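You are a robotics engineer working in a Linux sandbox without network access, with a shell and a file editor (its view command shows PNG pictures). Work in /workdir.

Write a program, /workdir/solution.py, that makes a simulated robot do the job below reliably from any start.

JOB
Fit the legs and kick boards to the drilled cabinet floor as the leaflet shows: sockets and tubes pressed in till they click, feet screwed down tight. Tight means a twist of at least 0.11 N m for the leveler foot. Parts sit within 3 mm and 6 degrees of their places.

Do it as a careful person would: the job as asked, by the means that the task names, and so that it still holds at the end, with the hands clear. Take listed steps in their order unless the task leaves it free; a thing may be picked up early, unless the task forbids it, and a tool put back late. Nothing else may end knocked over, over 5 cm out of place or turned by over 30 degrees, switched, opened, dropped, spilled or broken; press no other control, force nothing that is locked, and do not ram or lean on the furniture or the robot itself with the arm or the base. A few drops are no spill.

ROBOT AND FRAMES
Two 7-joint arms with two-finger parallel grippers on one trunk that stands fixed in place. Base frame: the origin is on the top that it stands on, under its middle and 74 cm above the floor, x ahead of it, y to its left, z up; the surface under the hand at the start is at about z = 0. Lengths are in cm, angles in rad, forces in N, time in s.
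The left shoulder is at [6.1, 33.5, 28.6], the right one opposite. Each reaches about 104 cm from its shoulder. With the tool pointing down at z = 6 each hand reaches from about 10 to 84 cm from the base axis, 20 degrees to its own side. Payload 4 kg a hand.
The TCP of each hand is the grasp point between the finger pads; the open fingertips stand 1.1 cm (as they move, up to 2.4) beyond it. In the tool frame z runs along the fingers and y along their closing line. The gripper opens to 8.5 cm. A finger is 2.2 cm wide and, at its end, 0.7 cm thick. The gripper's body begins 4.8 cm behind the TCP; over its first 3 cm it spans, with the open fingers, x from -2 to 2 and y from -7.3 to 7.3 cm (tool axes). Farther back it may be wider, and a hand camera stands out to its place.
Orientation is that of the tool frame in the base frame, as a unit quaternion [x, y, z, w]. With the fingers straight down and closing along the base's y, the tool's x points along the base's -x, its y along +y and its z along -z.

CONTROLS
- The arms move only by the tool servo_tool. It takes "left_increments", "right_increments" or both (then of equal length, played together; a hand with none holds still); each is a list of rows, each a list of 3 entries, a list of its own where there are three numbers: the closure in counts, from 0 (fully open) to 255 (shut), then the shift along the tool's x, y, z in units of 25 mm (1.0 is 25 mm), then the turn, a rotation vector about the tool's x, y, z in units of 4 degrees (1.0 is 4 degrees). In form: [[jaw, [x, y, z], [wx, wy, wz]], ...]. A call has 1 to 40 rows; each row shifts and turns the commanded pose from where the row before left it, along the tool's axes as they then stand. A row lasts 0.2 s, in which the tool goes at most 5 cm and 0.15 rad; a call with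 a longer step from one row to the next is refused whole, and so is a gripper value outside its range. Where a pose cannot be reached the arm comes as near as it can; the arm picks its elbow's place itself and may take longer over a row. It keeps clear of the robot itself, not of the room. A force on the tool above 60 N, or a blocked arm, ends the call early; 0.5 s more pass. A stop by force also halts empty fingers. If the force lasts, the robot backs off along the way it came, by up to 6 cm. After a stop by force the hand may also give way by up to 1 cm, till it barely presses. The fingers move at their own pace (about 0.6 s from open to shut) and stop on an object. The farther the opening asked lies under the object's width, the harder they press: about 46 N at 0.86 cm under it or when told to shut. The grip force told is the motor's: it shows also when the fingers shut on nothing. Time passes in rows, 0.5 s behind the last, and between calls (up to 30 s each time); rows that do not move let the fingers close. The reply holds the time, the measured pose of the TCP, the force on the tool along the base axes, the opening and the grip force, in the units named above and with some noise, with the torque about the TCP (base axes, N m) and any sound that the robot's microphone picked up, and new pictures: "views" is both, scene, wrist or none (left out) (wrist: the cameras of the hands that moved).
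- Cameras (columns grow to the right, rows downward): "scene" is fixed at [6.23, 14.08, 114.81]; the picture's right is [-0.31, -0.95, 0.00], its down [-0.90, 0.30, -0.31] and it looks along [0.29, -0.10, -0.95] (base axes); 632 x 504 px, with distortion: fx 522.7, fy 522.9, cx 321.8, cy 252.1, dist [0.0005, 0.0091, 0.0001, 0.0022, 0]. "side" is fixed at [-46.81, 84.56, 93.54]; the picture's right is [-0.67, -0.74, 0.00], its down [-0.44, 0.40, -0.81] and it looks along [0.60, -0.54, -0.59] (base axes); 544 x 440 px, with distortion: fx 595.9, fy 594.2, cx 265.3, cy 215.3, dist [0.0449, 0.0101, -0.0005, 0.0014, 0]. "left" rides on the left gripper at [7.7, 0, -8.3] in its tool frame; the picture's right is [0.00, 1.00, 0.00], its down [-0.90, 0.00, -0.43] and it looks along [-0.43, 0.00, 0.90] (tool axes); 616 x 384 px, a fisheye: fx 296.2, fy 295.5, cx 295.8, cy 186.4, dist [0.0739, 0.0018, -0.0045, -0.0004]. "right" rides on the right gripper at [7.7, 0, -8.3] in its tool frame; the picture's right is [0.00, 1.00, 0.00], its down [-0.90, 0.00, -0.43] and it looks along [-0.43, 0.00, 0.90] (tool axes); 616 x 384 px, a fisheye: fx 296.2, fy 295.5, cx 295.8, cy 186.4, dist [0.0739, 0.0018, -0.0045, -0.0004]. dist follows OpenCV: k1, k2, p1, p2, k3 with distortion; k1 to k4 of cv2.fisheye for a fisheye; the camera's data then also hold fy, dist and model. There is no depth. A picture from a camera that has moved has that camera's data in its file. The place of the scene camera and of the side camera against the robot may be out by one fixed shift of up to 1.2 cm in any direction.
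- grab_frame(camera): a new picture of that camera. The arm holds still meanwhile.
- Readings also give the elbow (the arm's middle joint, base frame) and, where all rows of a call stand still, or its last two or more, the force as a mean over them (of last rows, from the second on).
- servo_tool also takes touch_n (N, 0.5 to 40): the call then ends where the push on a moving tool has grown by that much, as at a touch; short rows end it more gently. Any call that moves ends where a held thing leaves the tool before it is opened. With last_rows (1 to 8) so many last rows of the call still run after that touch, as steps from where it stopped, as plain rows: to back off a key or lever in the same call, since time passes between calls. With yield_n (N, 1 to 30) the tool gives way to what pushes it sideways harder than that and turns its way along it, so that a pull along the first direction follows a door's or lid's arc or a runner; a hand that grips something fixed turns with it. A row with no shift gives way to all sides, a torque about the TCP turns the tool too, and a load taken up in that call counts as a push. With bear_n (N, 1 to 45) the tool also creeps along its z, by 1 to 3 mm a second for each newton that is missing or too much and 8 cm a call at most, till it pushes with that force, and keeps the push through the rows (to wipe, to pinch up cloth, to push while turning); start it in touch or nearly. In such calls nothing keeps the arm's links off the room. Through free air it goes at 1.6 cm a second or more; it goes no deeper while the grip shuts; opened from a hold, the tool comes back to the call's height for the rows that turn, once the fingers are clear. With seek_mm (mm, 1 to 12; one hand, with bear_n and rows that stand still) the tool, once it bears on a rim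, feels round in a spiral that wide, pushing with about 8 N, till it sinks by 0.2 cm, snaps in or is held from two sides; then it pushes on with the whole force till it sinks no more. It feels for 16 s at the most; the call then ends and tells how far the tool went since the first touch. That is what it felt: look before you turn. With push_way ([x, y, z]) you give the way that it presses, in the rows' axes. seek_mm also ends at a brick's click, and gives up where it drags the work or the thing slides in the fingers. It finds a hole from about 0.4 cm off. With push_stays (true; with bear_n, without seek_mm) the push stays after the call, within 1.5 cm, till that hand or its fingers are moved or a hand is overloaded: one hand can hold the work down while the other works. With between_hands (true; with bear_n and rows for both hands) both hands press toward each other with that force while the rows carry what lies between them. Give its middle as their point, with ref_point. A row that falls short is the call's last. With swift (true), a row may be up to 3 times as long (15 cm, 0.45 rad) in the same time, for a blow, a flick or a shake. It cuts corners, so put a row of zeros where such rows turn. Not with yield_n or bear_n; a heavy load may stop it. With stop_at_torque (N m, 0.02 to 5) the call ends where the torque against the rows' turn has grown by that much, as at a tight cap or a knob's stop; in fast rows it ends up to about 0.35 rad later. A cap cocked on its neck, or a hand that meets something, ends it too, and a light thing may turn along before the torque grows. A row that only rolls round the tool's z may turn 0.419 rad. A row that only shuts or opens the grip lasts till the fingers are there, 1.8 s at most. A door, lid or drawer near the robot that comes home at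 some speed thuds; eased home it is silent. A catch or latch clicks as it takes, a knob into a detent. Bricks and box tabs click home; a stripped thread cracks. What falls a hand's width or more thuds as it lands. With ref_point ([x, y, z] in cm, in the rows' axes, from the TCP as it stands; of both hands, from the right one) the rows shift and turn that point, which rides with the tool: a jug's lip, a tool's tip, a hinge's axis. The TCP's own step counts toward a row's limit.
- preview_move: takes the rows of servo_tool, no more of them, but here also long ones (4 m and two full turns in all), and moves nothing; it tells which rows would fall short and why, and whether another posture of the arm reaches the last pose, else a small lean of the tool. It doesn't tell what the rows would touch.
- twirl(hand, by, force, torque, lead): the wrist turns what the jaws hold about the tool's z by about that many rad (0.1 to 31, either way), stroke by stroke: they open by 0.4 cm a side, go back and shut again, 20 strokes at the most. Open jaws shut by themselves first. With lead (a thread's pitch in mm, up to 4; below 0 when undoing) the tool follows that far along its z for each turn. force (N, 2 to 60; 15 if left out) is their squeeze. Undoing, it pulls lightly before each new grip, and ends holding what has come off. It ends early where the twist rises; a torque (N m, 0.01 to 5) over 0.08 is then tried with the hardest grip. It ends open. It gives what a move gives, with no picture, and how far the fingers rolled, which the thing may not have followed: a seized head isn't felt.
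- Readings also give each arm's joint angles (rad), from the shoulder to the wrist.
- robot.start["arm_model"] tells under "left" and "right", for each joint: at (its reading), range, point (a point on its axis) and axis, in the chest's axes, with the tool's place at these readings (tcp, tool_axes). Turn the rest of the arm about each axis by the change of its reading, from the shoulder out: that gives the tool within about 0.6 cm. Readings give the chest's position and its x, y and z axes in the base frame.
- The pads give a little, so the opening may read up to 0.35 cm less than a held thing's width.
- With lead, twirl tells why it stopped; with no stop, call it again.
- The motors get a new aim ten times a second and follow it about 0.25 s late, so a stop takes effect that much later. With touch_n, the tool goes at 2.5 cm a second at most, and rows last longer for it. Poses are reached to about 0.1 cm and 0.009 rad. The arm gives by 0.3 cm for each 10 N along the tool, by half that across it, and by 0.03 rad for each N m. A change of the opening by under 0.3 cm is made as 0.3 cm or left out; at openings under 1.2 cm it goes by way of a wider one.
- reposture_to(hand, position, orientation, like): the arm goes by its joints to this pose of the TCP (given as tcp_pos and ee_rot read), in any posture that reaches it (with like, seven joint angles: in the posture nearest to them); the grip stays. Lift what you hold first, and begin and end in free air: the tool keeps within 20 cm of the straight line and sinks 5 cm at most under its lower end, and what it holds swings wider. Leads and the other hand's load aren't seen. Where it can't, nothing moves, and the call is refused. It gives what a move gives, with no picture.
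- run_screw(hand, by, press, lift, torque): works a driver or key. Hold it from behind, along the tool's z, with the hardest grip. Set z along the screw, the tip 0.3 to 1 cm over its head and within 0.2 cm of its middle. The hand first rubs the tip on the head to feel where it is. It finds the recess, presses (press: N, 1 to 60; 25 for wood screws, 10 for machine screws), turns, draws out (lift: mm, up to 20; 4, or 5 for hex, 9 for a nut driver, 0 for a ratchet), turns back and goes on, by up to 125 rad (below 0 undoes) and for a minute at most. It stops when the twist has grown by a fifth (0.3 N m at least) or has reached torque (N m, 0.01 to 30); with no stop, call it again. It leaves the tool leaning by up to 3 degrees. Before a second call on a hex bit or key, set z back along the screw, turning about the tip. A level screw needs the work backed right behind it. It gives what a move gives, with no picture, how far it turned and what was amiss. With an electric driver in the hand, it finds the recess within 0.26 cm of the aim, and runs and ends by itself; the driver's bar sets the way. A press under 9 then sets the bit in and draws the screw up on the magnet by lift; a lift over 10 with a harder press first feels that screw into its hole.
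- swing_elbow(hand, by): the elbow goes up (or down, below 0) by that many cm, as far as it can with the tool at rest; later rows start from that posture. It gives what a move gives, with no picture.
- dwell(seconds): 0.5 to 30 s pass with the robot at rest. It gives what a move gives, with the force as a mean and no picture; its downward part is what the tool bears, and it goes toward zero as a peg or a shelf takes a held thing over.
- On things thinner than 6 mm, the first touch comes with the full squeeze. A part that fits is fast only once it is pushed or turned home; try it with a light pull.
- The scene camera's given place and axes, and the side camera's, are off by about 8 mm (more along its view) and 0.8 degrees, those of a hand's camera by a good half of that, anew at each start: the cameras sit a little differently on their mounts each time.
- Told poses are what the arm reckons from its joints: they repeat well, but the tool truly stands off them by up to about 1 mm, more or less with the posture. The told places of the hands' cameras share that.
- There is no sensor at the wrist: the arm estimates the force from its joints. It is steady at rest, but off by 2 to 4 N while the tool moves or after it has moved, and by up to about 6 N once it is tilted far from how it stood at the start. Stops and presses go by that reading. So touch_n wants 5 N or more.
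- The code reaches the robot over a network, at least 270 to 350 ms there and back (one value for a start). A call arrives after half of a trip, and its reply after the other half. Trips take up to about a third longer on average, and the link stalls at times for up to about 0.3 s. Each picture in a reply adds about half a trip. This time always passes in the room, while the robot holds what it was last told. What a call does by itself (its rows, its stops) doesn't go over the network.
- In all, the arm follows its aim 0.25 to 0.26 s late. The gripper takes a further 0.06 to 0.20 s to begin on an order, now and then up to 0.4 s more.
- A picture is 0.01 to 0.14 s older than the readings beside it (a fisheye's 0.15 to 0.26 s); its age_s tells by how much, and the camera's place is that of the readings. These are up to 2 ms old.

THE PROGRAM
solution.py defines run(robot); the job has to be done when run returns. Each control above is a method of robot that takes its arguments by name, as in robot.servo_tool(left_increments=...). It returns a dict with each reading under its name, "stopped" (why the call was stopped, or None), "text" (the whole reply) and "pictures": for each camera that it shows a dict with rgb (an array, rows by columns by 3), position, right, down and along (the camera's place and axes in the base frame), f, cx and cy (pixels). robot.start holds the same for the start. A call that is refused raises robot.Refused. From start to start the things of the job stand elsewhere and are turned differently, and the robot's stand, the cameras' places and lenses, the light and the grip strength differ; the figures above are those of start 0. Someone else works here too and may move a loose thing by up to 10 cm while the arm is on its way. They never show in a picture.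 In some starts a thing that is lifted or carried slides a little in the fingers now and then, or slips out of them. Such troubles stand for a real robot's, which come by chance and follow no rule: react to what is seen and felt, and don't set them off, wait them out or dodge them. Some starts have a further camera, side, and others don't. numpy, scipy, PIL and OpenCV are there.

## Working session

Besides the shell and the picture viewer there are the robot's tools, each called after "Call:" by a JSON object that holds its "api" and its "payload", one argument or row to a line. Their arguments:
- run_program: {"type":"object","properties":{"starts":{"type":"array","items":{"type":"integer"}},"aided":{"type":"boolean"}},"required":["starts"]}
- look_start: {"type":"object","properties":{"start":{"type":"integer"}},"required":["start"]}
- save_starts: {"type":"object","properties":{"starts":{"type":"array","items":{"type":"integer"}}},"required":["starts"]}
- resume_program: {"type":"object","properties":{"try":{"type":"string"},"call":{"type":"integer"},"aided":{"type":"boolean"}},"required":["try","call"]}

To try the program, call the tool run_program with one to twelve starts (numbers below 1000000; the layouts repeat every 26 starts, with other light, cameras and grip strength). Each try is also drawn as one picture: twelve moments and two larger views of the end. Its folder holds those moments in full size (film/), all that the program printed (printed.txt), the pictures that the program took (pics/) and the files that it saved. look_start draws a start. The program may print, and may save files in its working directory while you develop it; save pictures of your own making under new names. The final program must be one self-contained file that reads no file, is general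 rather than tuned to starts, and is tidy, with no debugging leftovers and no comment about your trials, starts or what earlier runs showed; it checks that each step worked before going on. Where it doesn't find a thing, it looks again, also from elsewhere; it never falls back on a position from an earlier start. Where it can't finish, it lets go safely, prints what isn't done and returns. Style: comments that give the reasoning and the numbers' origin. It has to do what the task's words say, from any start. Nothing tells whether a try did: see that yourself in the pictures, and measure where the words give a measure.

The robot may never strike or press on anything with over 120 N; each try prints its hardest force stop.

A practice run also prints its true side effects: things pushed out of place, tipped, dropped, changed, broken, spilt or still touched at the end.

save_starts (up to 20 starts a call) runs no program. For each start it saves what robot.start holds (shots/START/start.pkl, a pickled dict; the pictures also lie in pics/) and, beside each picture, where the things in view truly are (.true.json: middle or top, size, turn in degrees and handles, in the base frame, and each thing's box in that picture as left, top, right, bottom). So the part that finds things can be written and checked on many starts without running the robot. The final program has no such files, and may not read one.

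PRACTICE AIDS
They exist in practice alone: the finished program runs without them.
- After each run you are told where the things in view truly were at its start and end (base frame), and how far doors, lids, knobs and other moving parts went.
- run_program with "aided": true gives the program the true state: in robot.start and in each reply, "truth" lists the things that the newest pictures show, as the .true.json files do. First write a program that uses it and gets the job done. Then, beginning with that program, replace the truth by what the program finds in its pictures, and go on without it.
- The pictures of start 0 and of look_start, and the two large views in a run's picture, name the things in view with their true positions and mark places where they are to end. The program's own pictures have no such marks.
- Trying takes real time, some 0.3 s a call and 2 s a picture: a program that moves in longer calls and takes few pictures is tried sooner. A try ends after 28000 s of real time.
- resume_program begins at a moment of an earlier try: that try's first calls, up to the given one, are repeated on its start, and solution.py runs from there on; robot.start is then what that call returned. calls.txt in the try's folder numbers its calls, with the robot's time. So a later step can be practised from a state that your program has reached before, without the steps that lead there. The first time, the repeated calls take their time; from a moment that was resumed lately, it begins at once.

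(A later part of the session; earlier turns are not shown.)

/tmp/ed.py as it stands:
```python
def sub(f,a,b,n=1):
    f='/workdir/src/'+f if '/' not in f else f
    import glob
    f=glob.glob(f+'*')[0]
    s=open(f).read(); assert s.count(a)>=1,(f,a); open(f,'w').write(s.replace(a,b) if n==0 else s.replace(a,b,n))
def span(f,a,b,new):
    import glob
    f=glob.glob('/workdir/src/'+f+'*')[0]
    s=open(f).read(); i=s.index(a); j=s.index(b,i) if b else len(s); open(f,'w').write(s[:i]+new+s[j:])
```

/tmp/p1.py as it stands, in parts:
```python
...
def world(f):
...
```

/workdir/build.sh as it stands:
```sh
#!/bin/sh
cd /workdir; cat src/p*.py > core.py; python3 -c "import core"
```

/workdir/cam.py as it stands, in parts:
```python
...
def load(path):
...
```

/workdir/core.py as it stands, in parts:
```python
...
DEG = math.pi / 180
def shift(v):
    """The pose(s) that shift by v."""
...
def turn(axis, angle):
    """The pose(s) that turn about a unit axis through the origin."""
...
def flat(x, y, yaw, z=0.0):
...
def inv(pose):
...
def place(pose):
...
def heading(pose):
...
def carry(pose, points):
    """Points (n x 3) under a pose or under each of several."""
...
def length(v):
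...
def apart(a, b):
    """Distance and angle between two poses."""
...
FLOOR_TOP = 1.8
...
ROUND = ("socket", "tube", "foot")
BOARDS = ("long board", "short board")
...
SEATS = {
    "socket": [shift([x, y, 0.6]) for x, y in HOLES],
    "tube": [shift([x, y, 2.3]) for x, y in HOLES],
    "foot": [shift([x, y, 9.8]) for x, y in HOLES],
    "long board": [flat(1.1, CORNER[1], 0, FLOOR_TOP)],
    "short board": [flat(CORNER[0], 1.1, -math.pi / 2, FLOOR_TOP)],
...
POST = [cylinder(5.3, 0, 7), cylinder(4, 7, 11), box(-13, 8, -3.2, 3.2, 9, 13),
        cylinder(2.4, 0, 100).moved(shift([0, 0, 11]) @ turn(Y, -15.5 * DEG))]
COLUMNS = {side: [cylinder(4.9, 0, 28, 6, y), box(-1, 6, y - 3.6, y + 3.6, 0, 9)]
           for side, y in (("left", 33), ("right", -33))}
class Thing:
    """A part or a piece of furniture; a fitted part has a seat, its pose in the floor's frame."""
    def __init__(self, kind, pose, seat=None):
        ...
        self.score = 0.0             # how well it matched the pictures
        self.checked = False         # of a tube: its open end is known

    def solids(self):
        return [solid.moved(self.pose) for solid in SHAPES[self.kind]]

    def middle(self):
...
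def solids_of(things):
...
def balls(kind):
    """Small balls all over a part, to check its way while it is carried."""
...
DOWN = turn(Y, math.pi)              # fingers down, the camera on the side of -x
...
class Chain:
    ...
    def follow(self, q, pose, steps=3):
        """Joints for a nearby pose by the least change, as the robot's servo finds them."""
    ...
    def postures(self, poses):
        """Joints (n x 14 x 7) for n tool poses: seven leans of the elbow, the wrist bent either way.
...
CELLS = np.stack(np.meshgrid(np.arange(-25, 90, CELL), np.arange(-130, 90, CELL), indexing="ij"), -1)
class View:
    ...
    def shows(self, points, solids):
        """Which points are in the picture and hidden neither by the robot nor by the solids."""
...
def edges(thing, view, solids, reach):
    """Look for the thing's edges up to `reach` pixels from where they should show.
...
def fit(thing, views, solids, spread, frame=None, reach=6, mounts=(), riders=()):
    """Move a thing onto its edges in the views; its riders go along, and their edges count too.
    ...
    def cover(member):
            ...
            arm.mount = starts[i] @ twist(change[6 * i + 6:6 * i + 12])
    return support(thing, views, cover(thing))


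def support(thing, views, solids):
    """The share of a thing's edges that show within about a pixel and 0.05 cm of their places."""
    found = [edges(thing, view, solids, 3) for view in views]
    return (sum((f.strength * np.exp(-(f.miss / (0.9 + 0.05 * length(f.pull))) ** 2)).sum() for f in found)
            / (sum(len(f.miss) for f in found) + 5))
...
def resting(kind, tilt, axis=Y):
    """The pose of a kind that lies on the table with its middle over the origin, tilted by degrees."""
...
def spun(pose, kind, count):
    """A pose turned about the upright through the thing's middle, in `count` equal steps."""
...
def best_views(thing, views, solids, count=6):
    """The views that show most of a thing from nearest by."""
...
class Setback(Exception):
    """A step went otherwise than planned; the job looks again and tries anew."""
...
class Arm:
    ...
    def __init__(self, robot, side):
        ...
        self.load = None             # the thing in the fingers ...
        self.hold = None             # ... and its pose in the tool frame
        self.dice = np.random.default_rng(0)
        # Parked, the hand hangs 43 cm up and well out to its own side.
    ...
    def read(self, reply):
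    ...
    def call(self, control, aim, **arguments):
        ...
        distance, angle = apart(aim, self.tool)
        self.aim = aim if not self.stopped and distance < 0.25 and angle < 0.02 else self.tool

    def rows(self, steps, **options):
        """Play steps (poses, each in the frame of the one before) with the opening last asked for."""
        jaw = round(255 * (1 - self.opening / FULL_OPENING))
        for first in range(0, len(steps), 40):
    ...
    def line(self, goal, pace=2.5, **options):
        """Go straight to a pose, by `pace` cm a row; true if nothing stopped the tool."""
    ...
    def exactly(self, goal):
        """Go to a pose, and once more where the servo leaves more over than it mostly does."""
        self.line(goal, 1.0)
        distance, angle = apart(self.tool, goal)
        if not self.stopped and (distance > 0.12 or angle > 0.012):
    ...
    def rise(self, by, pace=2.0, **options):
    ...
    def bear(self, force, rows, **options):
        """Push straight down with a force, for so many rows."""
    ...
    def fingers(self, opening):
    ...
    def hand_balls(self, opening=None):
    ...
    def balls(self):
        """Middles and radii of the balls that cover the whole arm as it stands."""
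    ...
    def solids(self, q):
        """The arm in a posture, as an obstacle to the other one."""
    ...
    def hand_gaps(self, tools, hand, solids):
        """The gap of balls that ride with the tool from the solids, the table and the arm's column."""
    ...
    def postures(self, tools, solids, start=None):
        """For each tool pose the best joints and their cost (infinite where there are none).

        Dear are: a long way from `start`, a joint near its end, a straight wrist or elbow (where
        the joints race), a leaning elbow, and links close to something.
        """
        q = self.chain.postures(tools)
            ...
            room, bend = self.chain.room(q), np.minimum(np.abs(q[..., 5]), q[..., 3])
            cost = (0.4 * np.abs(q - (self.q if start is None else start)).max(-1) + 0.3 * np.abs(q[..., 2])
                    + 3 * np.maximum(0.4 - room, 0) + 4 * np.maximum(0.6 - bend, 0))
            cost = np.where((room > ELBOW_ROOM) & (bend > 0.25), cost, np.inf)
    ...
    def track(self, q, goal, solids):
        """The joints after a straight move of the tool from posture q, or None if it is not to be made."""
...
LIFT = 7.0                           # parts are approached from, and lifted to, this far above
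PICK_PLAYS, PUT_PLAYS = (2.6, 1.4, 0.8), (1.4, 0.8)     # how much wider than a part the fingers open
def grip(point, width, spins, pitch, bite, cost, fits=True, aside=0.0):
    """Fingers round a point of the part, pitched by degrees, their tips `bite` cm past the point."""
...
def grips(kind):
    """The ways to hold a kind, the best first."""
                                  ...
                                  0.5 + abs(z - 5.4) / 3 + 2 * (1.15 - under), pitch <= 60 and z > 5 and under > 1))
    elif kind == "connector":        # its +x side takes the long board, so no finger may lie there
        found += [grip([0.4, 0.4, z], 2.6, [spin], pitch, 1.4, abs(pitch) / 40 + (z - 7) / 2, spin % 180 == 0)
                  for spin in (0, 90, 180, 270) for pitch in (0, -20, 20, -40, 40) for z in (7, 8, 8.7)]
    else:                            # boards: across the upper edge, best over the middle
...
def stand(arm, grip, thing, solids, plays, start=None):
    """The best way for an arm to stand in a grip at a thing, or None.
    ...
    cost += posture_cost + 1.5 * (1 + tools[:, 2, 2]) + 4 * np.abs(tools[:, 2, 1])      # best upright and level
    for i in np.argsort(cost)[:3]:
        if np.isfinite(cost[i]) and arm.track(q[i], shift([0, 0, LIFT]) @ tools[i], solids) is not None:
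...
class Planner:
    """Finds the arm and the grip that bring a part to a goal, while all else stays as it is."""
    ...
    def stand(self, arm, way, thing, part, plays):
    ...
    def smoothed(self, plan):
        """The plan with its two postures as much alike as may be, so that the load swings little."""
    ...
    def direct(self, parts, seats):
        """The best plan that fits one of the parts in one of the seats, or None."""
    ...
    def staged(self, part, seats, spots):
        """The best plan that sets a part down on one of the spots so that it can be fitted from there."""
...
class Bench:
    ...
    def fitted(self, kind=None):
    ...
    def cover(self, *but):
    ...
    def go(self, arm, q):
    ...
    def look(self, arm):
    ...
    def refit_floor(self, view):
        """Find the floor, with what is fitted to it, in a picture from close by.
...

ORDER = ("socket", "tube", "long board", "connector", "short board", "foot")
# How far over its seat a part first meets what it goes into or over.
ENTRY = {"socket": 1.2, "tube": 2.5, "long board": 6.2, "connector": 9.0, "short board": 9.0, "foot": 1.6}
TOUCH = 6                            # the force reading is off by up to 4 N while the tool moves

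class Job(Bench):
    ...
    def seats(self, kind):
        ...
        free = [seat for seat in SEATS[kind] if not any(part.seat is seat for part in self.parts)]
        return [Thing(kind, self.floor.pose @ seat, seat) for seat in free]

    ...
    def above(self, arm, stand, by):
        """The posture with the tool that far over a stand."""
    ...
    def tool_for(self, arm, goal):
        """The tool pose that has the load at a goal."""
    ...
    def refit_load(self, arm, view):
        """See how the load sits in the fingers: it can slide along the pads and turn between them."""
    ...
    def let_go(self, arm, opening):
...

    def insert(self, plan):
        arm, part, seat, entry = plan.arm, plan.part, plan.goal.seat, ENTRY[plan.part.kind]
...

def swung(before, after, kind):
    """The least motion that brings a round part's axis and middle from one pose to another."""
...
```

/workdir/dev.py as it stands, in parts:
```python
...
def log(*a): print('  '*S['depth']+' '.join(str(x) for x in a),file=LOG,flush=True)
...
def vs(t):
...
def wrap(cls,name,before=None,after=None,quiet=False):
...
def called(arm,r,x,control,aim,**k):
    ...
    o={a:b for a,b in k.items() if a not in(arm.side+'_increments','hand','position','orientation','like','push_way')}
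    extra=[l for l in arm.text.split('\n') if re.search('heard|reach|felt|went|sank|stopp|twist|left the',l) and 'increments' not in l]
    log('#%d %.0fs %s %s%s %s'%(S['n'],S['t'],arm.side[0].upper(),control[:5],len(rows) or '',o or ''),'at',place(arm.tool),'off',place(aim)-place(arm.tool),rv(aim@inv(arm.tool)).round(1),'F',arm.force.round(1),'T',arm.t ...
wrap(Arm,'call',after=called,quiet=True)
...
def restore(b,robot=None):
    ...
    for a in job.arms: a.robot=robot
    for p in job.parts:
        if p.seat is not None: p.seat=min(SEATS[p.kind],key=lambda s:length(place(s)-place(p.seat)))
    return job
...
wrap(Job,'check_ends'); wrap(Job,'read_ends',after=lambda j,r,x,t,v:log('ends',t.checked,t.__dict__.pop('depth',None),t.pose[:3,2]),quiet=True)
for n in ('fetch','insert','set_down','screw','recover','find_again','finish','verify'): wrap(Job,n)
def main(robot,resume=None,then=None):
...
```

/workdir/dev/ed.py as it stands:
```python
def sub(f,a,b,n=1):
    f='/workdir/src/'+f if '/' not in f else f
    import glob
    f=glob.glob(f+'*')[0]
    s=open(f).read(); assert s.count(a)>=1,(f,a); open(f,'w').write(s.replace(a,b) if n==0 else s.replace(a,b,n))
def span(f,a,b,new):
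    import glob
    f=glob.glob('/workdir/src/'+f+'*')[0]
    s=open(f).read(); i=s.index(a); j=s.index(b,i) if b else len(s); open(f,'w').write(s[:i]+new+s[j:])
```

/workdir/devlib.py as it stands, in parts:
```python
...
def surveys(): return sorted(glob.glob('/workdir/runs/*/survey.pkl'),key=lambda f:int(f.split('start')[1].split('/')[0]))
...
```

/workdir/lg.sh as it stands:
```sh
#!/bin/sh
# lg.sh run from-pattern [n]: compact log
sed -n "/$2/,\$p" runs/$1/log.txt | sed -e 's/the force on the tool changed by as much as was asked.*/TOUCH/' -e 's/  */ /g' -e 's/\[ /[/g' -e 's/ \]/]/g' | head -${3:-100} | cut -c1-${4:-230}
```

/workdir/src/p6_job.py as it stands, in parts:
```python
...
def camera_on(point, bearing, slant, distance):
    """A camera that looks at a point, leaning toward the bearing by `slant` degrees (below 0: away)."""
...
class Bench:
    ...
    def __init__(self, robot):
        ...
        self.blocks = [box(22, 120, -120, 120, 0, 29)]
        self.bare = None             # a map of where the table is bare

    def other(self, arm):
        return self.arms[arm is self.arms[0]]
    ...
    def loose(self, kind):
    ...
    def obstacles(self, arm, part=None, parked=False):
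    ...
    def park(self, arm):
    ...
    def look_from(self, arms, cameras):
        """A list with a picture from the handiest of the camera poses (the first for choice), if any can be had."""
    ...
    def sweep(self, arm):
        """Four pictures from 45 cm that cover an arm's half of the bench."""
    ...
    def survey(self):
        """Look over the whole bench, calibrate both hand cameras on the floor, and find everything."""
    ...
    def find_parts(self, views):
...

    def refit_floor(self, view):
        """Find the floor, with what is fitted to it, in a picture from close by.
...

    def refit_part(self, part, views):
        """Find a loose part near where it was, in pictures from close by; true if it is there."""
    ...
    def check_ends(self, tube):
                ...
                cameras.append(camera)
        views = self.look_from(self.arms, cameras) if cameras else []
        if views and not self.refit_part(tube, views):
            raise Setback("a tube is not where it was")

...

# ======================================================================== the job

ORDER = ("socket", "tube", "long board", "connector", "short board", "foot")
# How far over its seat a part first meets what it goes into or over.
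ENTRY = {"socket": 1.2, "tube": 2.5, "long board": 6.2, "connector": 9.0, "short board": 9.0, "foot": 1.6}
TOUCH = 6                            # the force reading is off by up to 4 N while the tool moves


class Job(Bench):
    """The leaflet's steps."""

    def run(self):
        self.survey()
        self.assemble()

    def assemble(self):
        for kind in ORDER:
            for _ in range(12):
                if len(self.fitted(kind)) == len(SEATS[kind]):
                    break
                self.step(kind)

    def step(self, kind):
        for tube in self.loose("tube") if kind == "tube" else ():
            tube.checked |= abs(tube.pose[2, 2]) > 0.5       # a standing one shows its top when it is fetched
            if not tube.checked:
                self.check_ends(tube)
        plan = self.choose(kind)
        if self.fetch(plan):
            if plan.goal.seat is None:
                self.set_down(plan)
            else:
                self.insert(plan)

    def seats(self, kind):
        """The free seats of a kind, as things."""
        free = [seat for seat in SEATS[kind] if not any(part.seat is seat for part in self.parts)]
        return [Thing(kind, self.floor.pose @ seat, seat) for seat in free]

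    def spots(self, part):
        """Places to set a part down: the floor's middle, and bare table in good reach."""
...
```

View /workdir/v/a.png

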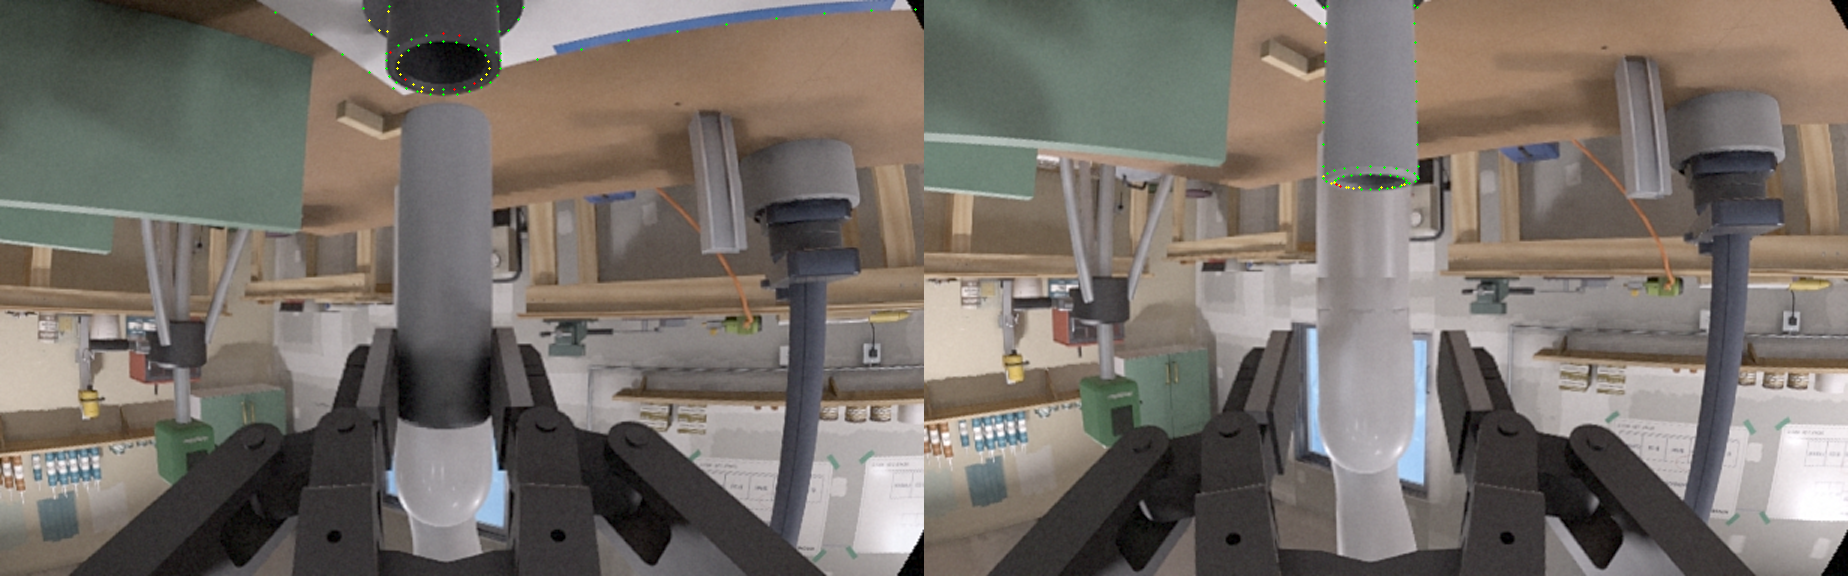

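```bash
cd /workdir
python3 - <<'E'
import sys; sys.path.insert(0,'/tmp')
from ed import *
sub('p4','''        Dear are: a long way from `start`, a joint near its end, a straight wrist or elbow (where
        the joints race), a leaning elbow, and links close to something.''','''        Dear are: a long way from `start`, a joint near its end, a straight wrist or elbow (where
        the joints race), a wrist bent backward (the way there leads through the straight one),
        a leaning elbow, and links close to something.''')
sub('p4','''            cost = (0.4 * np.abs(q - (self.q if start is None else start)).max(-1) + 0.3 * np.abs(q[..., 2])
                    + 3 * np.maximum(0.4 - room, 0) + 4 * np.maximum(0.6 - bend, 0))''','''            way = np.abs(q - (self.q if start is None else start)) * [1, 1, 1, 1, 1, 1, 0.5]
            cost = (0.4 * way.max(-1) + 3 * np.maximum(0.4 - room, 0) + 4 * np.maximum(0.6 - bend, 0)
                    + 2.5 * (q[..., 5] < 0) + 0.3 * np.abs(q[..., 2]))''')
sub('p3','''    return support(thing, views, cover(thing))


def support(thing, views, solids):
    """The share of a thing's edges that show within about a pixel and 0.05 cm of their places."""
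    found = [edges(thing, view, solids, 3) for view in views]
''','''    return support([edges(member, view, cover(member), 3) for view, member in itertools.product(views, group)])


def support(found):
    """The share of edges that show within about a pixel and 0.05 cm of their places."""
''')
sub('p5','''    elif kind == "connector":        # its +x side takes the long board, so no finger may lie there
        found += [grip([0.4, 0.4, z], 2.6, [spin], pitch, 1.4, abs(pitch) / 40 + (z - 7) / 2, spin % 180 == 0)
                  for spin in (0, 90, 180, 270) for pitch in (0, -20, 20, -40, 40) for z in (7, 8, 8.7)]''','''    elif kind == "connector":        # by its top, best with the camera before a channel
        found += [grip([0.4, 0.4, z], 2.6, [spin], pitch, 1.2, abs(pitch) / 40 + z - 8.4 + 0.5 * (spin < 180))
                  for spin in (0, 90, 180, 270) for pitch in (0, -20, 20, -40, 40) for z in (8.4, 8.8)]''')
sub('p6','ORDER = ("socket", "tube", "long board", "connector", "short board", "foot")','ORDER = ("socket", "tube", "long board", "short board", "connector", "foot")')
sub('p6','''ENTRY = {"socket": 1.2, "tube": 2.5, "long board": 6.2, "connector": 9.0, "short board": 9.0, "foot": 1.6}
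''','''ENTRY = {"socket": 1.2, "tube": 2.5, "long board": 6.2, "short board": 4.8, "connector": 9.0, "foot": 1.6}
# How far over its seat it is let go: a foot lies on the start of its thread, and the connector
# slides down the rest by itself, as one finger is then just over a board.
PROUD = {"connector": 2.4, "foot": 1.2}
''')
sub('p6','''        return [Thing(kind, self.floor.pose @ seat, seat) for seat in free]''','''        return [Thing(kind, self.floor.pose @ seat @ shift(PROUD.get(kind, 0) * Z), seat) for seat in free]''')
span('p6','    def insert(self, plan):','def swung(','''    def target(self, part, seat, view):
        """Where a part is to go, by a picture of the place: the connector where the boards truly meet."""
        self.refit_floor(view)
        if part.kind != "connector":
            return self.floor.pose @ seat
        boards = [board for board in self.fitted() if board.kind in BOARDS]
        for board in boards:
            fit(board, [view], self.cover(board), [0.1, 0.1, 0.02, 0.003, 0, 0.01], reach=4)
        normals = np.array([board.pose[:2, 1] for board in boards])
        meet = np.linalg.solve(normals, [normal @ place(board.pose)[:2] for normal, board in zip(normals, boards)])
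        pose = self.floor.pose @ seat
        pose[:2, 3] = meet
        return pose

    def insert(self, plan):
        arm, part, seat = plan.arm, plan.part, plan.goal.seat
        entry, proud = ENTRY[part.kind], PROUD.get(part.kind, 0)
        self.go(arm, self.above(arm, plan.put, entry - proud + 2))
        around = np.arange(6) * 2 * math.pi / 3 + np.arange(6) // 3 * math.pi / 3
        ring = np.c_[np.cos(around), np.sin(around), 0 * around]
        for aside in [0 * Z, 0 * Z, *(0.15 * ring), *(0.3 * ring)]:
            view = self.look(arm)
            self.refit_load(arm, view)
            goal = Thing(part.kind, self.target(part, seat, view))
            tool = shift(aside) @ self.tool_for(arm, goal)
            arm.exactly(shift((entry + 0.5) * Z) @ tool)
            arm.line(shift((entry - 1.0) * Z) @ tool, 0.15, touch_n=TOUCH)
            if arm.tool[2, 3] - tool[2, 3] < entry - 0.28:
                break
            arm.line(shift((entry + 0.6) * Z) @ arm.tool @ shift([0, 0, 0]) if False else shift(0.7 * Z) @ arm.aim)
        else:
            raise Setback(f"a {part.kind} does not go in")
        if not arm.stopped:
            arm.line(shift((proud - (0.4 if part.kind != "connector" else 0)) * Z) @ tool, 0.4, touch_n=TOUCH + 2)
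        if part.kind in ("socket", "tube"):
            for force in (35, 45):
                arm.bear(force, 5)
                if "snap" in arm.text:
                    break
        elif arm.tool[2, 3] - tool[2, 3] > proud + 0.3:
            arm.bear(12, 8)
        self.let_go(arm, plan.put.opening)
        part.seat, part.pose = seat, goal.pose
        if part.kind == "foot":
            part.seat = seat; part.pose = shift(proud * Z) @ goal.pose
        self.refit_floor(self.look(arm))


''')
sub('p6','''            arm.line(shift((entry + 0.6) * Z) @ arm.tool @ shift([0, 0, 0]) if False else shift(0.7 * Z) @ arm.aim)''','''            arm.rise(0.7)''')
E
./build.sh; grep -n "support(" src/*.py; cat > /tmp/r4.py <<'E'
import sys; sys.path.insert(0,'/workdir'); sys.path.insert(0,'/tmp')
from p1 import *
# roll range with a vertical tool at each foot seat
for f in surveys():
    n,arms,things=world(f); fl=things[0]; out=[]
    for s in SEATS['foot']:
        c=fl.pose@s@shift([0,0,4.6]); res=[]
        for a in arms:
            b=arms[a is arms[0]]
            sol=POST+COLUMNS[b.side]+b.solids(b.parked)+[x for t in things if t.kind in('leaflet','floor') for x in t.solids()]
            tools=c@turn(Z,np.arange(24)*15*DEG)@DOWN
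            q,cost=a.postures(tools,sol); ok=np.isfinite(cost)&(a.hand_gaps(tools,a.hand_balls(6.6),sol)>1)
            res.append(int(ok.sum()))
        out.append(res)
    print(n%26,out)
E
python3 /tmp/r4.py
```

```text
src/p3_vision.py:289:    return support([edges(member, view, cover(member), 3) for view, member in itertools.product(views, group)])
src/p3_vision.py:292:def support(found):
0 [[24, 24], [24, 24], [24, 24], [24, 24]]
8 [[24, 24], [24, 24], [24, 24], [24, 24]]
1 [[24, 24], [24, 24], [24, 24], [24, 24]]
2 [[24, 24], [24, 24], [24, 24], [24, 24]]
3 [[24, 24], [24, 24], [24, 24], [24, 24]]
4 [[24, 24], [24, 24], [24, 0], [24, 24]]
5 [[24, 24], [24, 24], [24, 24], [24, 24]]
6 [[24, 24], [24, 24], [24, 24], [24, 24]]
7 [[24, 24], [24, 24], [24, 24], [24, 24]]
8 [[24, 24], [24, 24], [24, 24], [24, 24]]
9 [[0, 21], [24, 24], [24, 0], [24, 24]]
10 [[24, 24], [24, 24], [24, 24], [24, 24]]
11 [[24, 24], [24, 0], [24, 24], [24, 24]]
12 [[24, 24], [24, 24], [24, 24], [24, 24]]
13 [[24, 24], [24, 24], [24, 24], [24, 24]]
14 [[24, 24], [24, 24], [24, 24], [24, 24]]
15 [[24, 24], [24, 24], [24, 24], [24, 24]]
16 [[24, 24], [24, 24], [24, 24], [24, 24]]
17 [[24, 24], [24, 24], [24, 24], [24, 24]]
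18 [[24, 24], [24, 24], [0, 24], [24, 24]]
19 [[24, 24], [24, 24], [24, 24], [24, 24]]
20 [[24, 24], [24, 24], [24, 24], [24, 24]]
21 [[24, 24], [24, 24], [24, 24], [24, 24]]
22 [[24, 24], [24, 24], [24, 24], [24, 24]]
23 [[24, 24], [24, 0], [24, 24], [24, 24]]
24 [[0, 17], [24, 24], [24, 24], [24, 24]]
```

```bash
cd /workdir && python3 - <<'E'
import sys; sys.path.insert(0,'/tmp')
from ed import *
s=open('src/p6_job.py').read()
i=s.index('# ======================================================================== the job')
open('src/p6_bench.py','w').write(s[:i].rstrip()+'\n')
import os; os.remove('src/p6_job.py')
open('src/p7_job.py','w').write('''

# ======================================================================== the job

ORDER = ("socket", "tube", "long board", "short board", "connector", "foot")
# How far over its seat a part first meets what it goes into or over.
ENTRY = {"socket": 1.2, "tube": 2.5, "long board": 6.2, "short board": 4.8, "connector": 9.0, "foot": 1.6}
# How far over its seat it is let go: a foot lies on the start of its thread, and the connector
# slides down the rest by itself, as one finger is then just over a board.
PROUD = {"connector": 2.4, "foot": 1.2}
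PITCH = 0.4                          # of a foot's thread, which has three turns
TOUCH = 6                            # the force reading is off by up to 4 N while the tool moves


class Job(Bench):
    """The leaflet's steps."""

    def run(self):
        self.survey()
        self.assemble()
        self.finish()

    def done(self, kind):
        return sum(part.home for part in self.fitted(kind)) == len(SEATS[kind])

    def assemble(self):
        for kind in ORDER:
            setbacks = 0
            for _ in range(30):
                if self.done(kind) or setbacks > 4:
                    break
                try:
                    self.step(kind)
                except Setback as trouble:
                    print(f"{trouble}; looking again")
                    setbacks += 1
                    self.recover()
            if not self.done(kind):
                raise Setback(f"not every {kind} is fitted")

    def finish(self):
        for arm in self.arms:
            self.park(arm)

    def step(self, kind):
        for foot in self.fitted("foot"):
            if not foot.home:
                return self.screw(foot)
        for tube in self.loose("tube") if kind == "tube" else ():
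            tube.checked |= abs(tube.pose[2, 2]) > 0.5       # a standing one shows its top when it is fetched
            if not tube.checked:
                self.check_ends(tube)
        plan = self.choose(kind)
        if self.fetch(plan):
            if plan.goal.seat is None:
                self.set_down(plan.arm, plan.goal, plan.put)
            else:
                self.insert(plan)

    # ---------------------------------------------------------------- planning

    def seats(self, kind):
        """The free seats of a kind, as things in the poses in which they are let go."""
        free = [seat for seat in SEATS[kind] if not any(part.seat is seat for part in self.parts)]
        return [Thing(kind, self.floor.pose @ seat @ shift(PROUD.get(kind, 0) * Z), seat) for seat in free]

    def spots(self, part):
        """Places to set a part down: the floor's middle, and bare table in good reach."""
        cells = CELLS[::6, ::6].reshape(-1, 2)
        points = np.c_[cells, np.ones(len(cells))]
        room = np.min([solid.distance(points) for solid in
                       solids_of(self.things(part)) + POST + COLUMNS["left"] + COLUMNS["right"]], 0)
        bare = cv2.erode(self.bare, np.ones((19, 19)))[::6, ::6].ravel() > 0.5
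        # With the fingers down, a hand reaches from 28 to 70 cm from its shoulder's axis.
        out = np.array([length(cells - arm.chain.points[0, :2]) for arm in self.arms])
        reach = np.minimum(np.minimum(out - 30, 66 - out), 5).clip(-10)
        worth = np.minimum(room, 10) + reach.max(0) + 0.3 * reach.min(0) - length(points - part.middle()) / 20
        worth[~bare | (room < 5)] = -np.inf
        spots = [place(self.floor.pose @ shift([0, 0, FLOOR_TOP]))]
        while len(spots) < 7 and np.isfinite(worth.max()):
            spots.append(points[worth.argmax()] * [1, 1, 0])
            worth[length(points - spots[-1]) < 12] = -np.inf
        return spots

    def planner(self):
        return Planner(self.arms, lambda arm, part: self.obstacles(arm, part, parked=True))

    def choose(self, kind):
        planner, parts, seats = self.planner(), self.loose(kind), self.seats(kind)
        plan = planner.direct([part for part in parts if part.checked or kind != "tube"], seats)
        for part in parts:
            plan = plan or planner.staged(part, seats, self.spots(part))
        if not plan:
            raise Setback(f"no hand gets at a {kind}")
        return planner.smoothed(plan)

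    def above(self, arm, stand, by):
        """The posture with the tool that far over a stand."""
        q = stand.q
        for share in (0.25, 0.5, 0.75, 1):
            q = arm.chain.follow(q, shift(share * by * Z) @ stand.tool, 4)
        return q

    # ---------------------------------------------------------------- picking up and setting down

    def fetch(self, plan):
        """Pick a part up, after a look at it from close by; false if that calls for a new plan."""
        arm, part = plan.arm, plan.part
        self.focus = part
        arm.fingers(plan.pick.opening)
        self.go(arm, self.above(arm, plan.pick, LIFT))
        before = part.pose
        if not self.refit_part(part, [self.look(arm)]):
            self.parts.remove(part)
            raise Setback(f"a {part.kind} is not where it was")
        # A round part's spin about its own axis means nothing.
        moved = swung(before, part.pose, part.kind) if part.kind in ROUND else part.pose @ inv(before)
        tool = moved @ plan.pick.tool
        distance, angle = apart(tool, plan.pick.tool)
        if distance > 1.0 or angle > 10 * DEG:
            return False
        arm.exactly(shift(3.5 * Z) @ tool)
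        part.tried.append(tool)
        if not arm.rise(-3.5, 0.5, touch_n=TOUCH + 2):
            raise Setback(f"the hand met something on its way to a {part.kind}")
        arm.fingers(0)
        if abs(arm.width - plan.grip.width + 0.1) > 0.4:
            arm.fingers(plan.pick.opening)
            raise Setback(f"the fingers missed a {part.kind}")
        # Closing, the fingers bring the part to their middle and square with their pads.
        arm.load, arm.hold = part, centred(inv(arm.tool) @ part.pose, inv(tool) @ part.pose, part.kind)
        arm.grip = plan.grip
        arm.rise(LIFT)
        return True

    def refit_load(self, arm, view):
        """See how the load sits in the fingers: it can slide along the pads and turn between them."""
        part = arm.load
        part.score = fit(part, [view], self.cover(part), [0.3, 0.08, 0.15, 0.01, 0.06, 0.01], arm.tool, 10)
        arm.hold = inv(arm.tool) @ part.pose

    def tool_for(self, arm, goal):
        """The tool pose that has the load at a goal."""
        if arm.load.kind in ROUND:
            return swung(arm.load.pose, goal, arm.load.kind) @ arm.tool
        return goal @ inv(arm.hold)

    def set_down(self, arm, goal, stand):
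        self.go(arm, self.above(arm, stand, 4))
        self.refit_load(arm, self.look(arm))
        arm.line(shift(1.0 * Z) @ self.tool_for(arm, goal.pose), 1.0, touch_n=TOUCH + 2)
        arm.rise(-1.5, 0.1, touch_n=TOUCH)
        self.let_go(arm, stand.opening)

    def let_go(self, arm, opening):
        arm.load = None
        arm.fingers(opening)
        arm.rise(LIFT)

    # ---------------------------------------------------------------- fitting

    def target(self, kind, seat, view):
        """Where a part is to go, by a picture of the place: the connector where the boards truly meet."""
        self.refit_floor([view])
        pose = self.floor.pose @ seat
        if kind == "connector":
            boards = [board for board in self.fitted() if board.kind in BOARDS]
            for board in boards:
                fit(board, [view], self.cover(board), [0.1, 0.1, 0.02, 0.003, 0, 0.01], reach=4)
            normals = np.array([board.pose[:2, 1] for board in boards])
            pose[:2, 3] = np.linalg.solve(normals, (normals * [place(board.pose)[:2] for board in boards]).sum(1))
        return pose

    def enter(self, arm, seat):
        """Bring the load into the mouth of its seat; gives the tool pose that has it home.

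        Where it lands on the rim, it is lifted, looked at again and tried a little to one side after
        another: dragged over the rim, a long part would turn between the fingers.
        """
        kind, entry = arm.load.kind, ENTRY[arm.load.kind]
        ring = turn(Z, np.array([0, 2, 4, 1, 3, 5]) * math.pi / 3)[:, :3, 0]
        for aside in (0 * Z, 0 * Z, *(0.15 * ring), *(0.3 * ring)):
            view = self.look(arm)
            self.refit_load(arm, view)
            tool = shift(aside) @ self.tool_for(arm, self.target(kind, seat, view))
            arm.exactly(shift((entry + 0.5) * Z) @ tool)
            arm.line(shift((entry - 1.0) * Z) @ tool, 0.15, touch_n=TOUCH)
            if arm.tool[2, 3] - tool[2, 3] < entry - 0.28:
                return tool
            arm.rise(0.7)
        raise Setback(f"a {kind} does not go in")

    def insert(self, plan):
        arm, part, seat = plan.arm, plan.part, plan.goal.seat
        proud = PROUD.get(part.kind, 0)
        self.go(arm, self.above(arm, plan.put, ENTRY[part.kind] - proud + 2))
        tool = self.enter(arm, seat)
        if not arm.stopped:
            arm.line(shift((proud - 0.4 * (part.kind != "connector")) * Z) @ tool, 0.4, touch_n=TOUCH + 2)
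        if part.kind in ("socket", "tube"):
            for force in (35, 45):
                arm.bear(force, 5)
                if "snap" in arm.text:
                    break
            else:
                raise Setback(f"a {part.kind} does not click")
        elif arm.tool[2, 3] - tool[2, 3] > proud + 0.3:
            arm.bear(12, 8)
        part.seat, part.home = seat, part.kind != "foot"
        if part.kind == "foot":
            part.pose = shift(proud * Z) @ self.floor.pose @ seat
            arm.load = None
            if arm.tool[2, 2] < -0.995:
                return self.strokes(arm, part)
        else:
            part.pose = self.floor.pose @ seat
        self.let_go(arm, plan.put.opening)
        self.refit_floor([self.look(arm)])

    # ---------------------------------------------------------------- screwing

    def arc(self, arm, foot, way):
        """How far the hand can roll about a foot from where it stands, clockwise (way 1) or back (-1)."""
        solids, hand, q = self.obstacles(arm, foot), arm.hand_balls(6.8), arm.q
        for step in range(1, 41):
            tool = rolled(arm.aim, place(foot.pose), way * step * 0.15)
            q = arm.track(q, tool, solids)
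            if q is None or arm.chain.room(q) < min(0.15, arm.chain.room(arm.q)) or arm.hand_gaps(tool[None], hand, solids)[0] < 0.3:
                return (step - 1) * 0.15
        return 6.0

    def screw(self, foot):
        way = grips("foot")[0]
        stands = [(stand(arm, way, foot, self.obstacles(arm, foot, parked=True), PICK_PLAYS[1:]), arm) for arm in self.arms]
        found, arm = min((pair for pair in stands if pair[0]), key=lambda pair: pair[0].cost)
        arm.fingers(found.opening)
        self.go(arm, self.above(arm, found, 4))
        before = foot.pose
        self.refit_floor([self.look(arm)])
        arm.line(foot.pose @ inv(before) @ found.tool, 0.5, touch_n=TOUCH + 2)
        arm.fingers(0)
        self.strokes(arm, foot)

    def strokes(self, arm, foot):
        """Screw down the foot that the fingers hold."""
        for _ in range(8):
            angle, start = self.arc(arm, foot, 1), arm.aim
            count = max(1, math.ceil(angle / 0.14))
            poses = [shift(-PITCH * a / (2 * math.pi) * Z) @ rolled(start, place(foot.pose), a) for a in np.linspace(0, angle, count + 1)]
            arm.rows([inv(a) @ b for a, b in zip(poses, poses[1:])], stop_at_torque=0.25)
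            foot.pose = shift((arm.tool[2, 3] - start[2, 3]) * Z) @ foot.pose
            stopped = arm.stopped
            arm.rows([np.eye(4)] * 3)
            arm.fingers(6.6)
            arm.rows([np.eye(4)] * 3)
            if stopped:
                break
            angle, start = self.arc(arm, foot, -1), arm.aim
            poses = [rolled(start, place(foot.pose), -a) for a in np.linspace(0, angle, max(1, math.ceil(angle / 0.14)) + 1)]
            arm.rows([inv(a) @ b for a, b in zip(poses, poses[1:])])
            arm.fingers(0)
        foot.home = True
        arm.rise(LIFT)
        self.refit_floor([self.look(arm)])

    # ---------------------------------------------------------------- after a setback

    def recover(self):
        """Get the hands free and clear, then see how things stand."""
        for arm in self.arms:
            if arm.tool[2, 3] < 30:
                arm.rise(4)
            if arm.load:
                self.put_away(arm)
        self.parts = [part for part in self.parts if not part.lost]
        self.review(self.focus.middle())

    def put_away(self, arm):
        """Set the load down anywhere that the hand can, as it holds it."""
        part, planner = arm.load, self.planner()
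        for spot in self.spots(part)[1:]:
            for tilt in (0, 90) if part.kind == "tube" else (0,):
                for pose in spun(shift(spot) @ resting(part.kind, tilt), part.kind, 8):
                    goal = Thing(part.kind, pose)
                    put = planner.stand(arm, arm.grip, goal, part, PUT_PLAYS)
                    if put:
                        return self.set_down(arm, goal, put)
        raise Setback(f"there is no place to set a {part.kind} down")


def rolled(pose, point, angle):
    """A pose turned clockwise, as seen from above, about the upright through a point."""
    return shift(point) @ turn(Z, -angle) @ shift(-point) @ pose


'''+s[s.index('def swung('):])
sub('p1','''        self.checked = False         # of a tube: its open end is known
''','''        self.checked = False         # of a tube: its open end is known
        self.home = False            # it is fitted for good: clicked in, screwed tight
        self.lost = False            # it has left the fingers, to a place not yet known
        self.tried = []              # tool poses in which a hand has gone for it
''')
sub('p4','''        self.aim = aim if not self.stopped and distance < 0.25 and angle < 0.02 else self.tool
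''','''        self.aim = aim if not self.stopped and distance < 0.25 and angle < 0.02 else self.tool
        if self.load and self.width < 0.6:
            kind, self.load.lost, self.load = self.load.kind, True, None
            raise Setback(f"a {kind} has slipped out of the fingers")
''')
sub('p4','''        self.hold = None             # ... and its pose in the tool frame
''','''        self.hold = None             # ... its pose in the tool frame ...
        self.grip = None             # ... and the grip that it was taken with
''')
sub('p4','''        self.line(goal, 1.0)
        distance''','''        self.line(goal, 1.5)
        distance''')
sub('p5','''    for i in np.argsort(cost)[:3]:''','''    for tool in thing.tried:         # a stand that has failed, or its mirror image, would fail again
        cost += 3 * ((length(place(tools) - place(tool)) < 1.5) & (np.abs(tools[:, :3, 1] @ tool[:3, 1]) > 0.9)
                     & (tools[:, :3, 2] @ tool[:3, 2] > 0.98))
    for i in np.argsort(cost)[:3]:''')
span('p6','    def refit_floor(self, view):','    def refit_part(','''    def refit_floor(self, views):
        """Find the floor, with what is fitted to it, in pictures from close by.

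        The fit is free to take up the arm's own error, so that it holds for this hand as it stands.
        """
        floor, riders = self.floor, self.fitted()
        known = flat(*place(floor.pose)[:2], heading(floor.pose))
        for reach, spread in ((8, 0.3), (20, 1.5)):
            self.move_floor(known)
            score = fit(floor, views, self.cover(floor, *riders), [spread, spread, 0.1, 0.003, 0.003, spread / 25],
                        reach=reach, riders=riders)
            if score > 0.45:
                return score
        self.move_floor(known)
        raise Setback("the cabinet floor is not where it was")

    def move_floor(self, pose):
        change = pose @ inv(self.floor.pose)
        for thing in (self.floor, *self.fitted()):
            thing.pose = change @ thing.pose

    def review(self, point):
        """Look again at a place, and over the whole bench if a part is still missing then."""
        views = []
        for bearing in (0, 120):
            views += self.look_from(self.arms, [camera_on(point * [1, 1, 0], (bearing + more) * DEG, slant, 38)
                                                for slant in (0, -15, 15) for more in (0, 30, -30, 180, 210, 150)])
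        for wider in (False, True):
            if wider:
                views += self.sweep(self.arms[1]) + self.sweep(self.arms[0])
            for part in [part for part in self.parts if part.seat is None]:
                seen = [view for view in best_views(part, views, self.cover(part))
                        if view.shows(carry(part.pose, balls(part.kind)), self.cover(part)).mean() > 0.8
                        and length(place(view.pose) - part.middle()) < 60]
                if len(seen) > 1 and not self.refit_part(part, seen):
                    self.parts.remove(part)
            self.find_parts(views)
            if len(self.parts) == sum(map(len, SEATS.values())):
                return

''')
sub('p6','''        self.bare = None             # a map of where the table is bare
''','''        self.bare = None             # a map of where the table is bare
        self.focus = None            # the thing last worked on
''')
sub('p6','''        views = self.look_from(self.arms, cameras) if cameras else []
        if views and not self.refit_part(tube, views):
''','''        self.focus = tube
        views = self.look_from(self.arms, cameras) if cameras else []
        if views and not self.refit_part(tube, views):
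            self.parts.remove(tube)
''')
sub('/workdir/dev.py',"for n in ('fetch',","wrap(Job,'review',after=lambda j,r,x,*a:[log(vs(t)) for t in j.things() if t.seat is None and t.kind in SEATS])\nwrap(Job,'target',after=lambda j,r,x,k,seat,v:log('target',place(inv(j.floor.pose)@r),*[vs(b) for b in j.fitted() if b.kind in BOARDS]) if k=='connector' else 0,quiet=True)\nfor n in ('put_away','strokes','fetch',")
sub('/workdir/dev.py',"'w',arm.width,","'w',arm.width,'q',arm.q.round(1) if control[0]=='r' or 'stop_at_torque' in k else '',")
sub('/workdir/dev.py',"'heard|reach|","'heard|slip|reach|")
E
./build.sh; cat > solution.py <<'E'
import sys; sys.path.insert(0,'/workdir')
import dev, core
def run(robot): dev.main(robot)
E
cat > /tmp/fr.py <<'E'
import sys; sys.path.insert(0,'/workdir'); sys.path.insert(0,'/tmp')
from p1 import *
for n in (0,113,128,117):
    f=glob.glob(f'/workdir/runs/*_start{n}/survey.pkl')[0]
    n,arms,things=world(f); job=Job.__new__(Job); job.arms=arms; job.floor=things[0]; job.blocks=[]
    job.furniture=[t for t in things if t.kind in('racks','leaflet')]; job.parts=[t for t in things if t.kind in SEATS]
    job.bare=np.ones(CELLS.shape[:2],np.float32)
    for t in things: t.tried=[]; t.checked=True
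    for kind in ORDER:
        while job.loose(kind):
            t0=time.time(); p=job.choose(kind)
            print(n,kind,p.arm.side,'%.1f'%p.cost,p.goal.seat is None,p.pick.q.round(1),p.put.q.round(1),'%.1f'%(time.time()-t0))
            p.part.pose=p.goal.pose if p.goal.seat is None else job.floor.pose@p.goal.seat; p.part.seat=p.goal.seat
            if kind=='foot' and p.goal.seat is not None:
                a=p.arm; q=a.q; a.q=p.put.q; a.aim=p.put.tool; print('   arcs',job.arc(a,p.part,1),job.arc(a,p.part,-1)); a.q=q
E
python3 /tmp/fr.py | grep -v "socket\|tube"
```

```text
0 long board left 1.8 False [-1.1  0.6 -1.   2.3  0.9  0.7  0. ] [ 0.8  0.6  0.   1.8  0.   0.7 -2.3] 0.1
0 short board left 1.8 False [ 0.7  0.6  1.   2.3 -0.8  0.7  0.9] [ 1.2  0.6  0.   1.7 -0.   0.8  2. ] 0.1
0 connector left 1.6 False [-0.4  0.6 -1.   2.2  0.8  0.8  1.1] [ 1.   0.7  0.   1.4  0.   1.  -2.5] 0.1
0 foot right 1.0 False [-0.1  0.8  0.   1.7  0.   0.7 -1.7] [ 0.4  0.4 -0.5  2.   0.3  0.8 -2.4] 0.3
   arcs 0.6 6.0
0 foot right 1.4 False [ 0.4  0.7  0.5  2.  -0.6  0.6 -1.3] [ 1.   0.7  0.   1.5 -0.   1.  -2.4] 0.3
   arcs 0.6 6.0
0 foot left 2.1 False [ 1.2  0.8 -0.5  1.9  0.6  0.6 -1.3] [ 1.3  0.4  0.   1.8  0.   0.8 -2.3] 0.2
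   arcs 6.0 0.6
0 foot right 3.4 False [ 0.   0.7  1.   2.4 -0.9  0.8  0.9] [ 1.2  0.5  0.   1.7 -0.2  1.  -1.3] 0.1
   arcs 1.5 5.25
113 long board left 3.4 False [-0.3  0.6  1.   2.4 -1.4  0.8 -0.8] [1.  0.4 0.  2.3 0.2 0.8 0.2] 0.4
113 short board left 1.3 False [-0.4  0.6  0.   2.   0.2  0.9  0.3] [-0.1  0.5  0.   2.1 -0.   0.9 -0.1] 0.1
113 connector right 2.4 False [1.5 0.7 0.  1.6 0.  0.8 2.4] [ 1.4  1.   0.   0.8  0.   1.4 -1.2] 0.1
113 foot left 1.2 False [ 1.1  0.9  0.   1.5 -0.   0.8  0.5] [ 0.   0.3  0.   2.2 -0.   0.7  1.1] 0.5
   arcs 1.95 4.5
113 foot left 1.4 False [ 1.3  1.2  0.   0.7 -0.   1.2  1.1] [ 0.5  0.4  0.   1.9 -0.   0.8  0.6] 0.4
   arcs 2.6999999999999997 4.05
113 foot left 2.8 False [ 1.4  0.9  0.   1.4 -0.2  0.9 -1.5] [ 0.7  0.3  0.   2.  -0.1  0.9 -0.4] 0.3
   arcs 3.5999999999999996 2.55
113 foot right 3.2 False [ 1.5  0.7  0.   1.8 -0.   0.8 -0.1] [ 1.2  0.9  0.   1.  -0.2  1.2 -1.7] 0.2
   arcs 1.2 2.6999999999999997
128 long board left 3.6 False [-1.5  0.6 -1.   2.3  0.9  0.7 -0.1] [ 0.6  0.5 -1.   2.4  0.8  0.6  2.5] 0.4
128 short board left 2.0 False [-0.1  0.6  0.   2.1  0.1  0.9  0.1] [ 0.2  0.4  0.   2.3 -0.1  0.8 -0.2] 0.1
128 connector right 3.8 False [ 1.   1.1 -0.5  1.   1.2  0.7  2. ] [ 1.1  1.   0.   1.  -0.6  1.5 -0.9] 0.7
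128 foot right 1.4 False [ 0.2  0.7  0.5  2.1 -0.6  0.6  0.5] [ 1.   0.5  0.   1.8 -0.   0.9 -0.4] 0.5
   arcs 3.0 3.9
128 foot right 1.6 False [ 0.9  0.8  1.   2.1 -1.   0.8  2.4] [1.2 0.8 0.  1.1 0.  1.2 2.6] 0.3
   arcs 6.0 0.3
128 foot left 1.7 False [1.2 0.7 0.  1.8 0.  0.6 1.9] [1.2 0.3 0.  2.1 0.  0.7 1.3] 0.2
   arcs 1.65 4.8
128 foot left 3.9 False [ 1.6  0.9 -0.5  1.5  0.9  1.   0.9] [0.9 0.2 0.  2.3 0.  1.  0. ] 0.4
   arcs 0.75 0.75
117 long board left 1.8 False [-0.7  0.7 -1.   2.2  0.9  0.7 -1. ] [ 1.1  0.6  0.   1.7  0.   0.8 -2.7] 0.1
117 short board left 1.5 False [ 0.3  0.4  0.   2.2 -0.   0.5 -0.3] [ 0.7  0.6  0.   1.9  0.   0.7 -0.7] 0.1
117 connector left 1.4 False [ 1.1  0.4  0.5  2.2 -0.4  0.6 -1.6] [ 0.9  0.3  0.   2.1 -0.   0.7  0.7] 0.1
117 foot right 0.9 False [-0.2  0.8  0.   1.7  0.   0.7 -1.2] [ 0.4  0.5  0.   1.8  0.   0.9 -0.9] 0.3
   arcs 2.25 4.5
117 foot right 1.4 False [ 0.1  0.8  1.   2.2 -1.   0.8  0. ] [ 0.7  0.7  0.   1.4 -0.   1.   1.9] 0.2
   arcs 5.3999999999999995 1.05
117 foot right 2.3 False [-1.5  0.8 -1.   2.4  1.2  0.7  0.3] [ 0.9  0.5  0.   1.8 -0.   0.9  1.7] 0.1
   arcs 5.3999999999999995 1.3499999999999999
117 foot left 2.9 False [ 1.3  1.2  0.   0.7 -0.1  1.1 -2.2] [ 1.   0.8  0.   1.3 -0.2  1.2 -1.2] 0.1
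   arcs 4.8 1.7999999999999998
```

```bash
cd /workdir && grep checkpoint runs/012_start7/log.txt; python3 - <<'E'
import sys; sys.path.insert(0,'/tmp')
from ed import *
sub('/workdir/dev.py',"""    for p in job.parts:
        if p.seat is not None: p.seat""","""    for p in job.things():
        for k,v in vars(Thing('tube',None)).items():
            if not hasattr(p,k): setattr(p,k,v if k!='home' else p.seat is not None)
    for p in job.parts:
        if p.seat is not None: p.seat""")
sub('/workdir/devlib.py',"""    for p in job.parts:
        if p.seat is not None: p.seat""","""    for p in job.things():
        for k,v in vars(Thing('tube',None)).items():
            if not hasattr(p,k): setattr(p,k,v if k!='home' else p.seat is not None)
    for p in job.parts:
        if p.seat is not None: p.seat""")
E
cat > res.sh <<'E'
#!/bin/sh
# res.sh folder n : make solution.py resume from a checkpoint
cat > /workdir/solution.py <<EOF
import sys; sys.path.insert(0,'/workdir')
import dev, core
def run(robot): dev.main(robot$( [ -n "$1" ] && echo ", resume=('$1', $2)"))
EOF
E
chmod +x res.sh
```

```text
== checkpoint 20 socket t 60.1 cpu 19
== checkpoint 38 socket t 113.7 cpu 20
== checkpoint 56 socket t 144.7 cpu 20
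== checkpoint 76 socket t 186.1 cpu 21
== checkpoint 97 tube t 226.7 cpu 21
== checkpoint 118 tube t 266.2 cpu 23
== checkpoint 136 tube t 297.5 cpu 24
== checkpoint 156 tube t 341.1 cpu 24
== checkpoint 174 tube t 384.9 cpu 28
== checkpoint 193 long board t 419.2 cpu 28
== checkpoint 219 connector t 477.2 cpu 30
== checkpoint 237 short board t 517.2 cpu 30
```

```bash
cd /workdir && ./res.sh 012_start7 219
```

```text
(no output)
```

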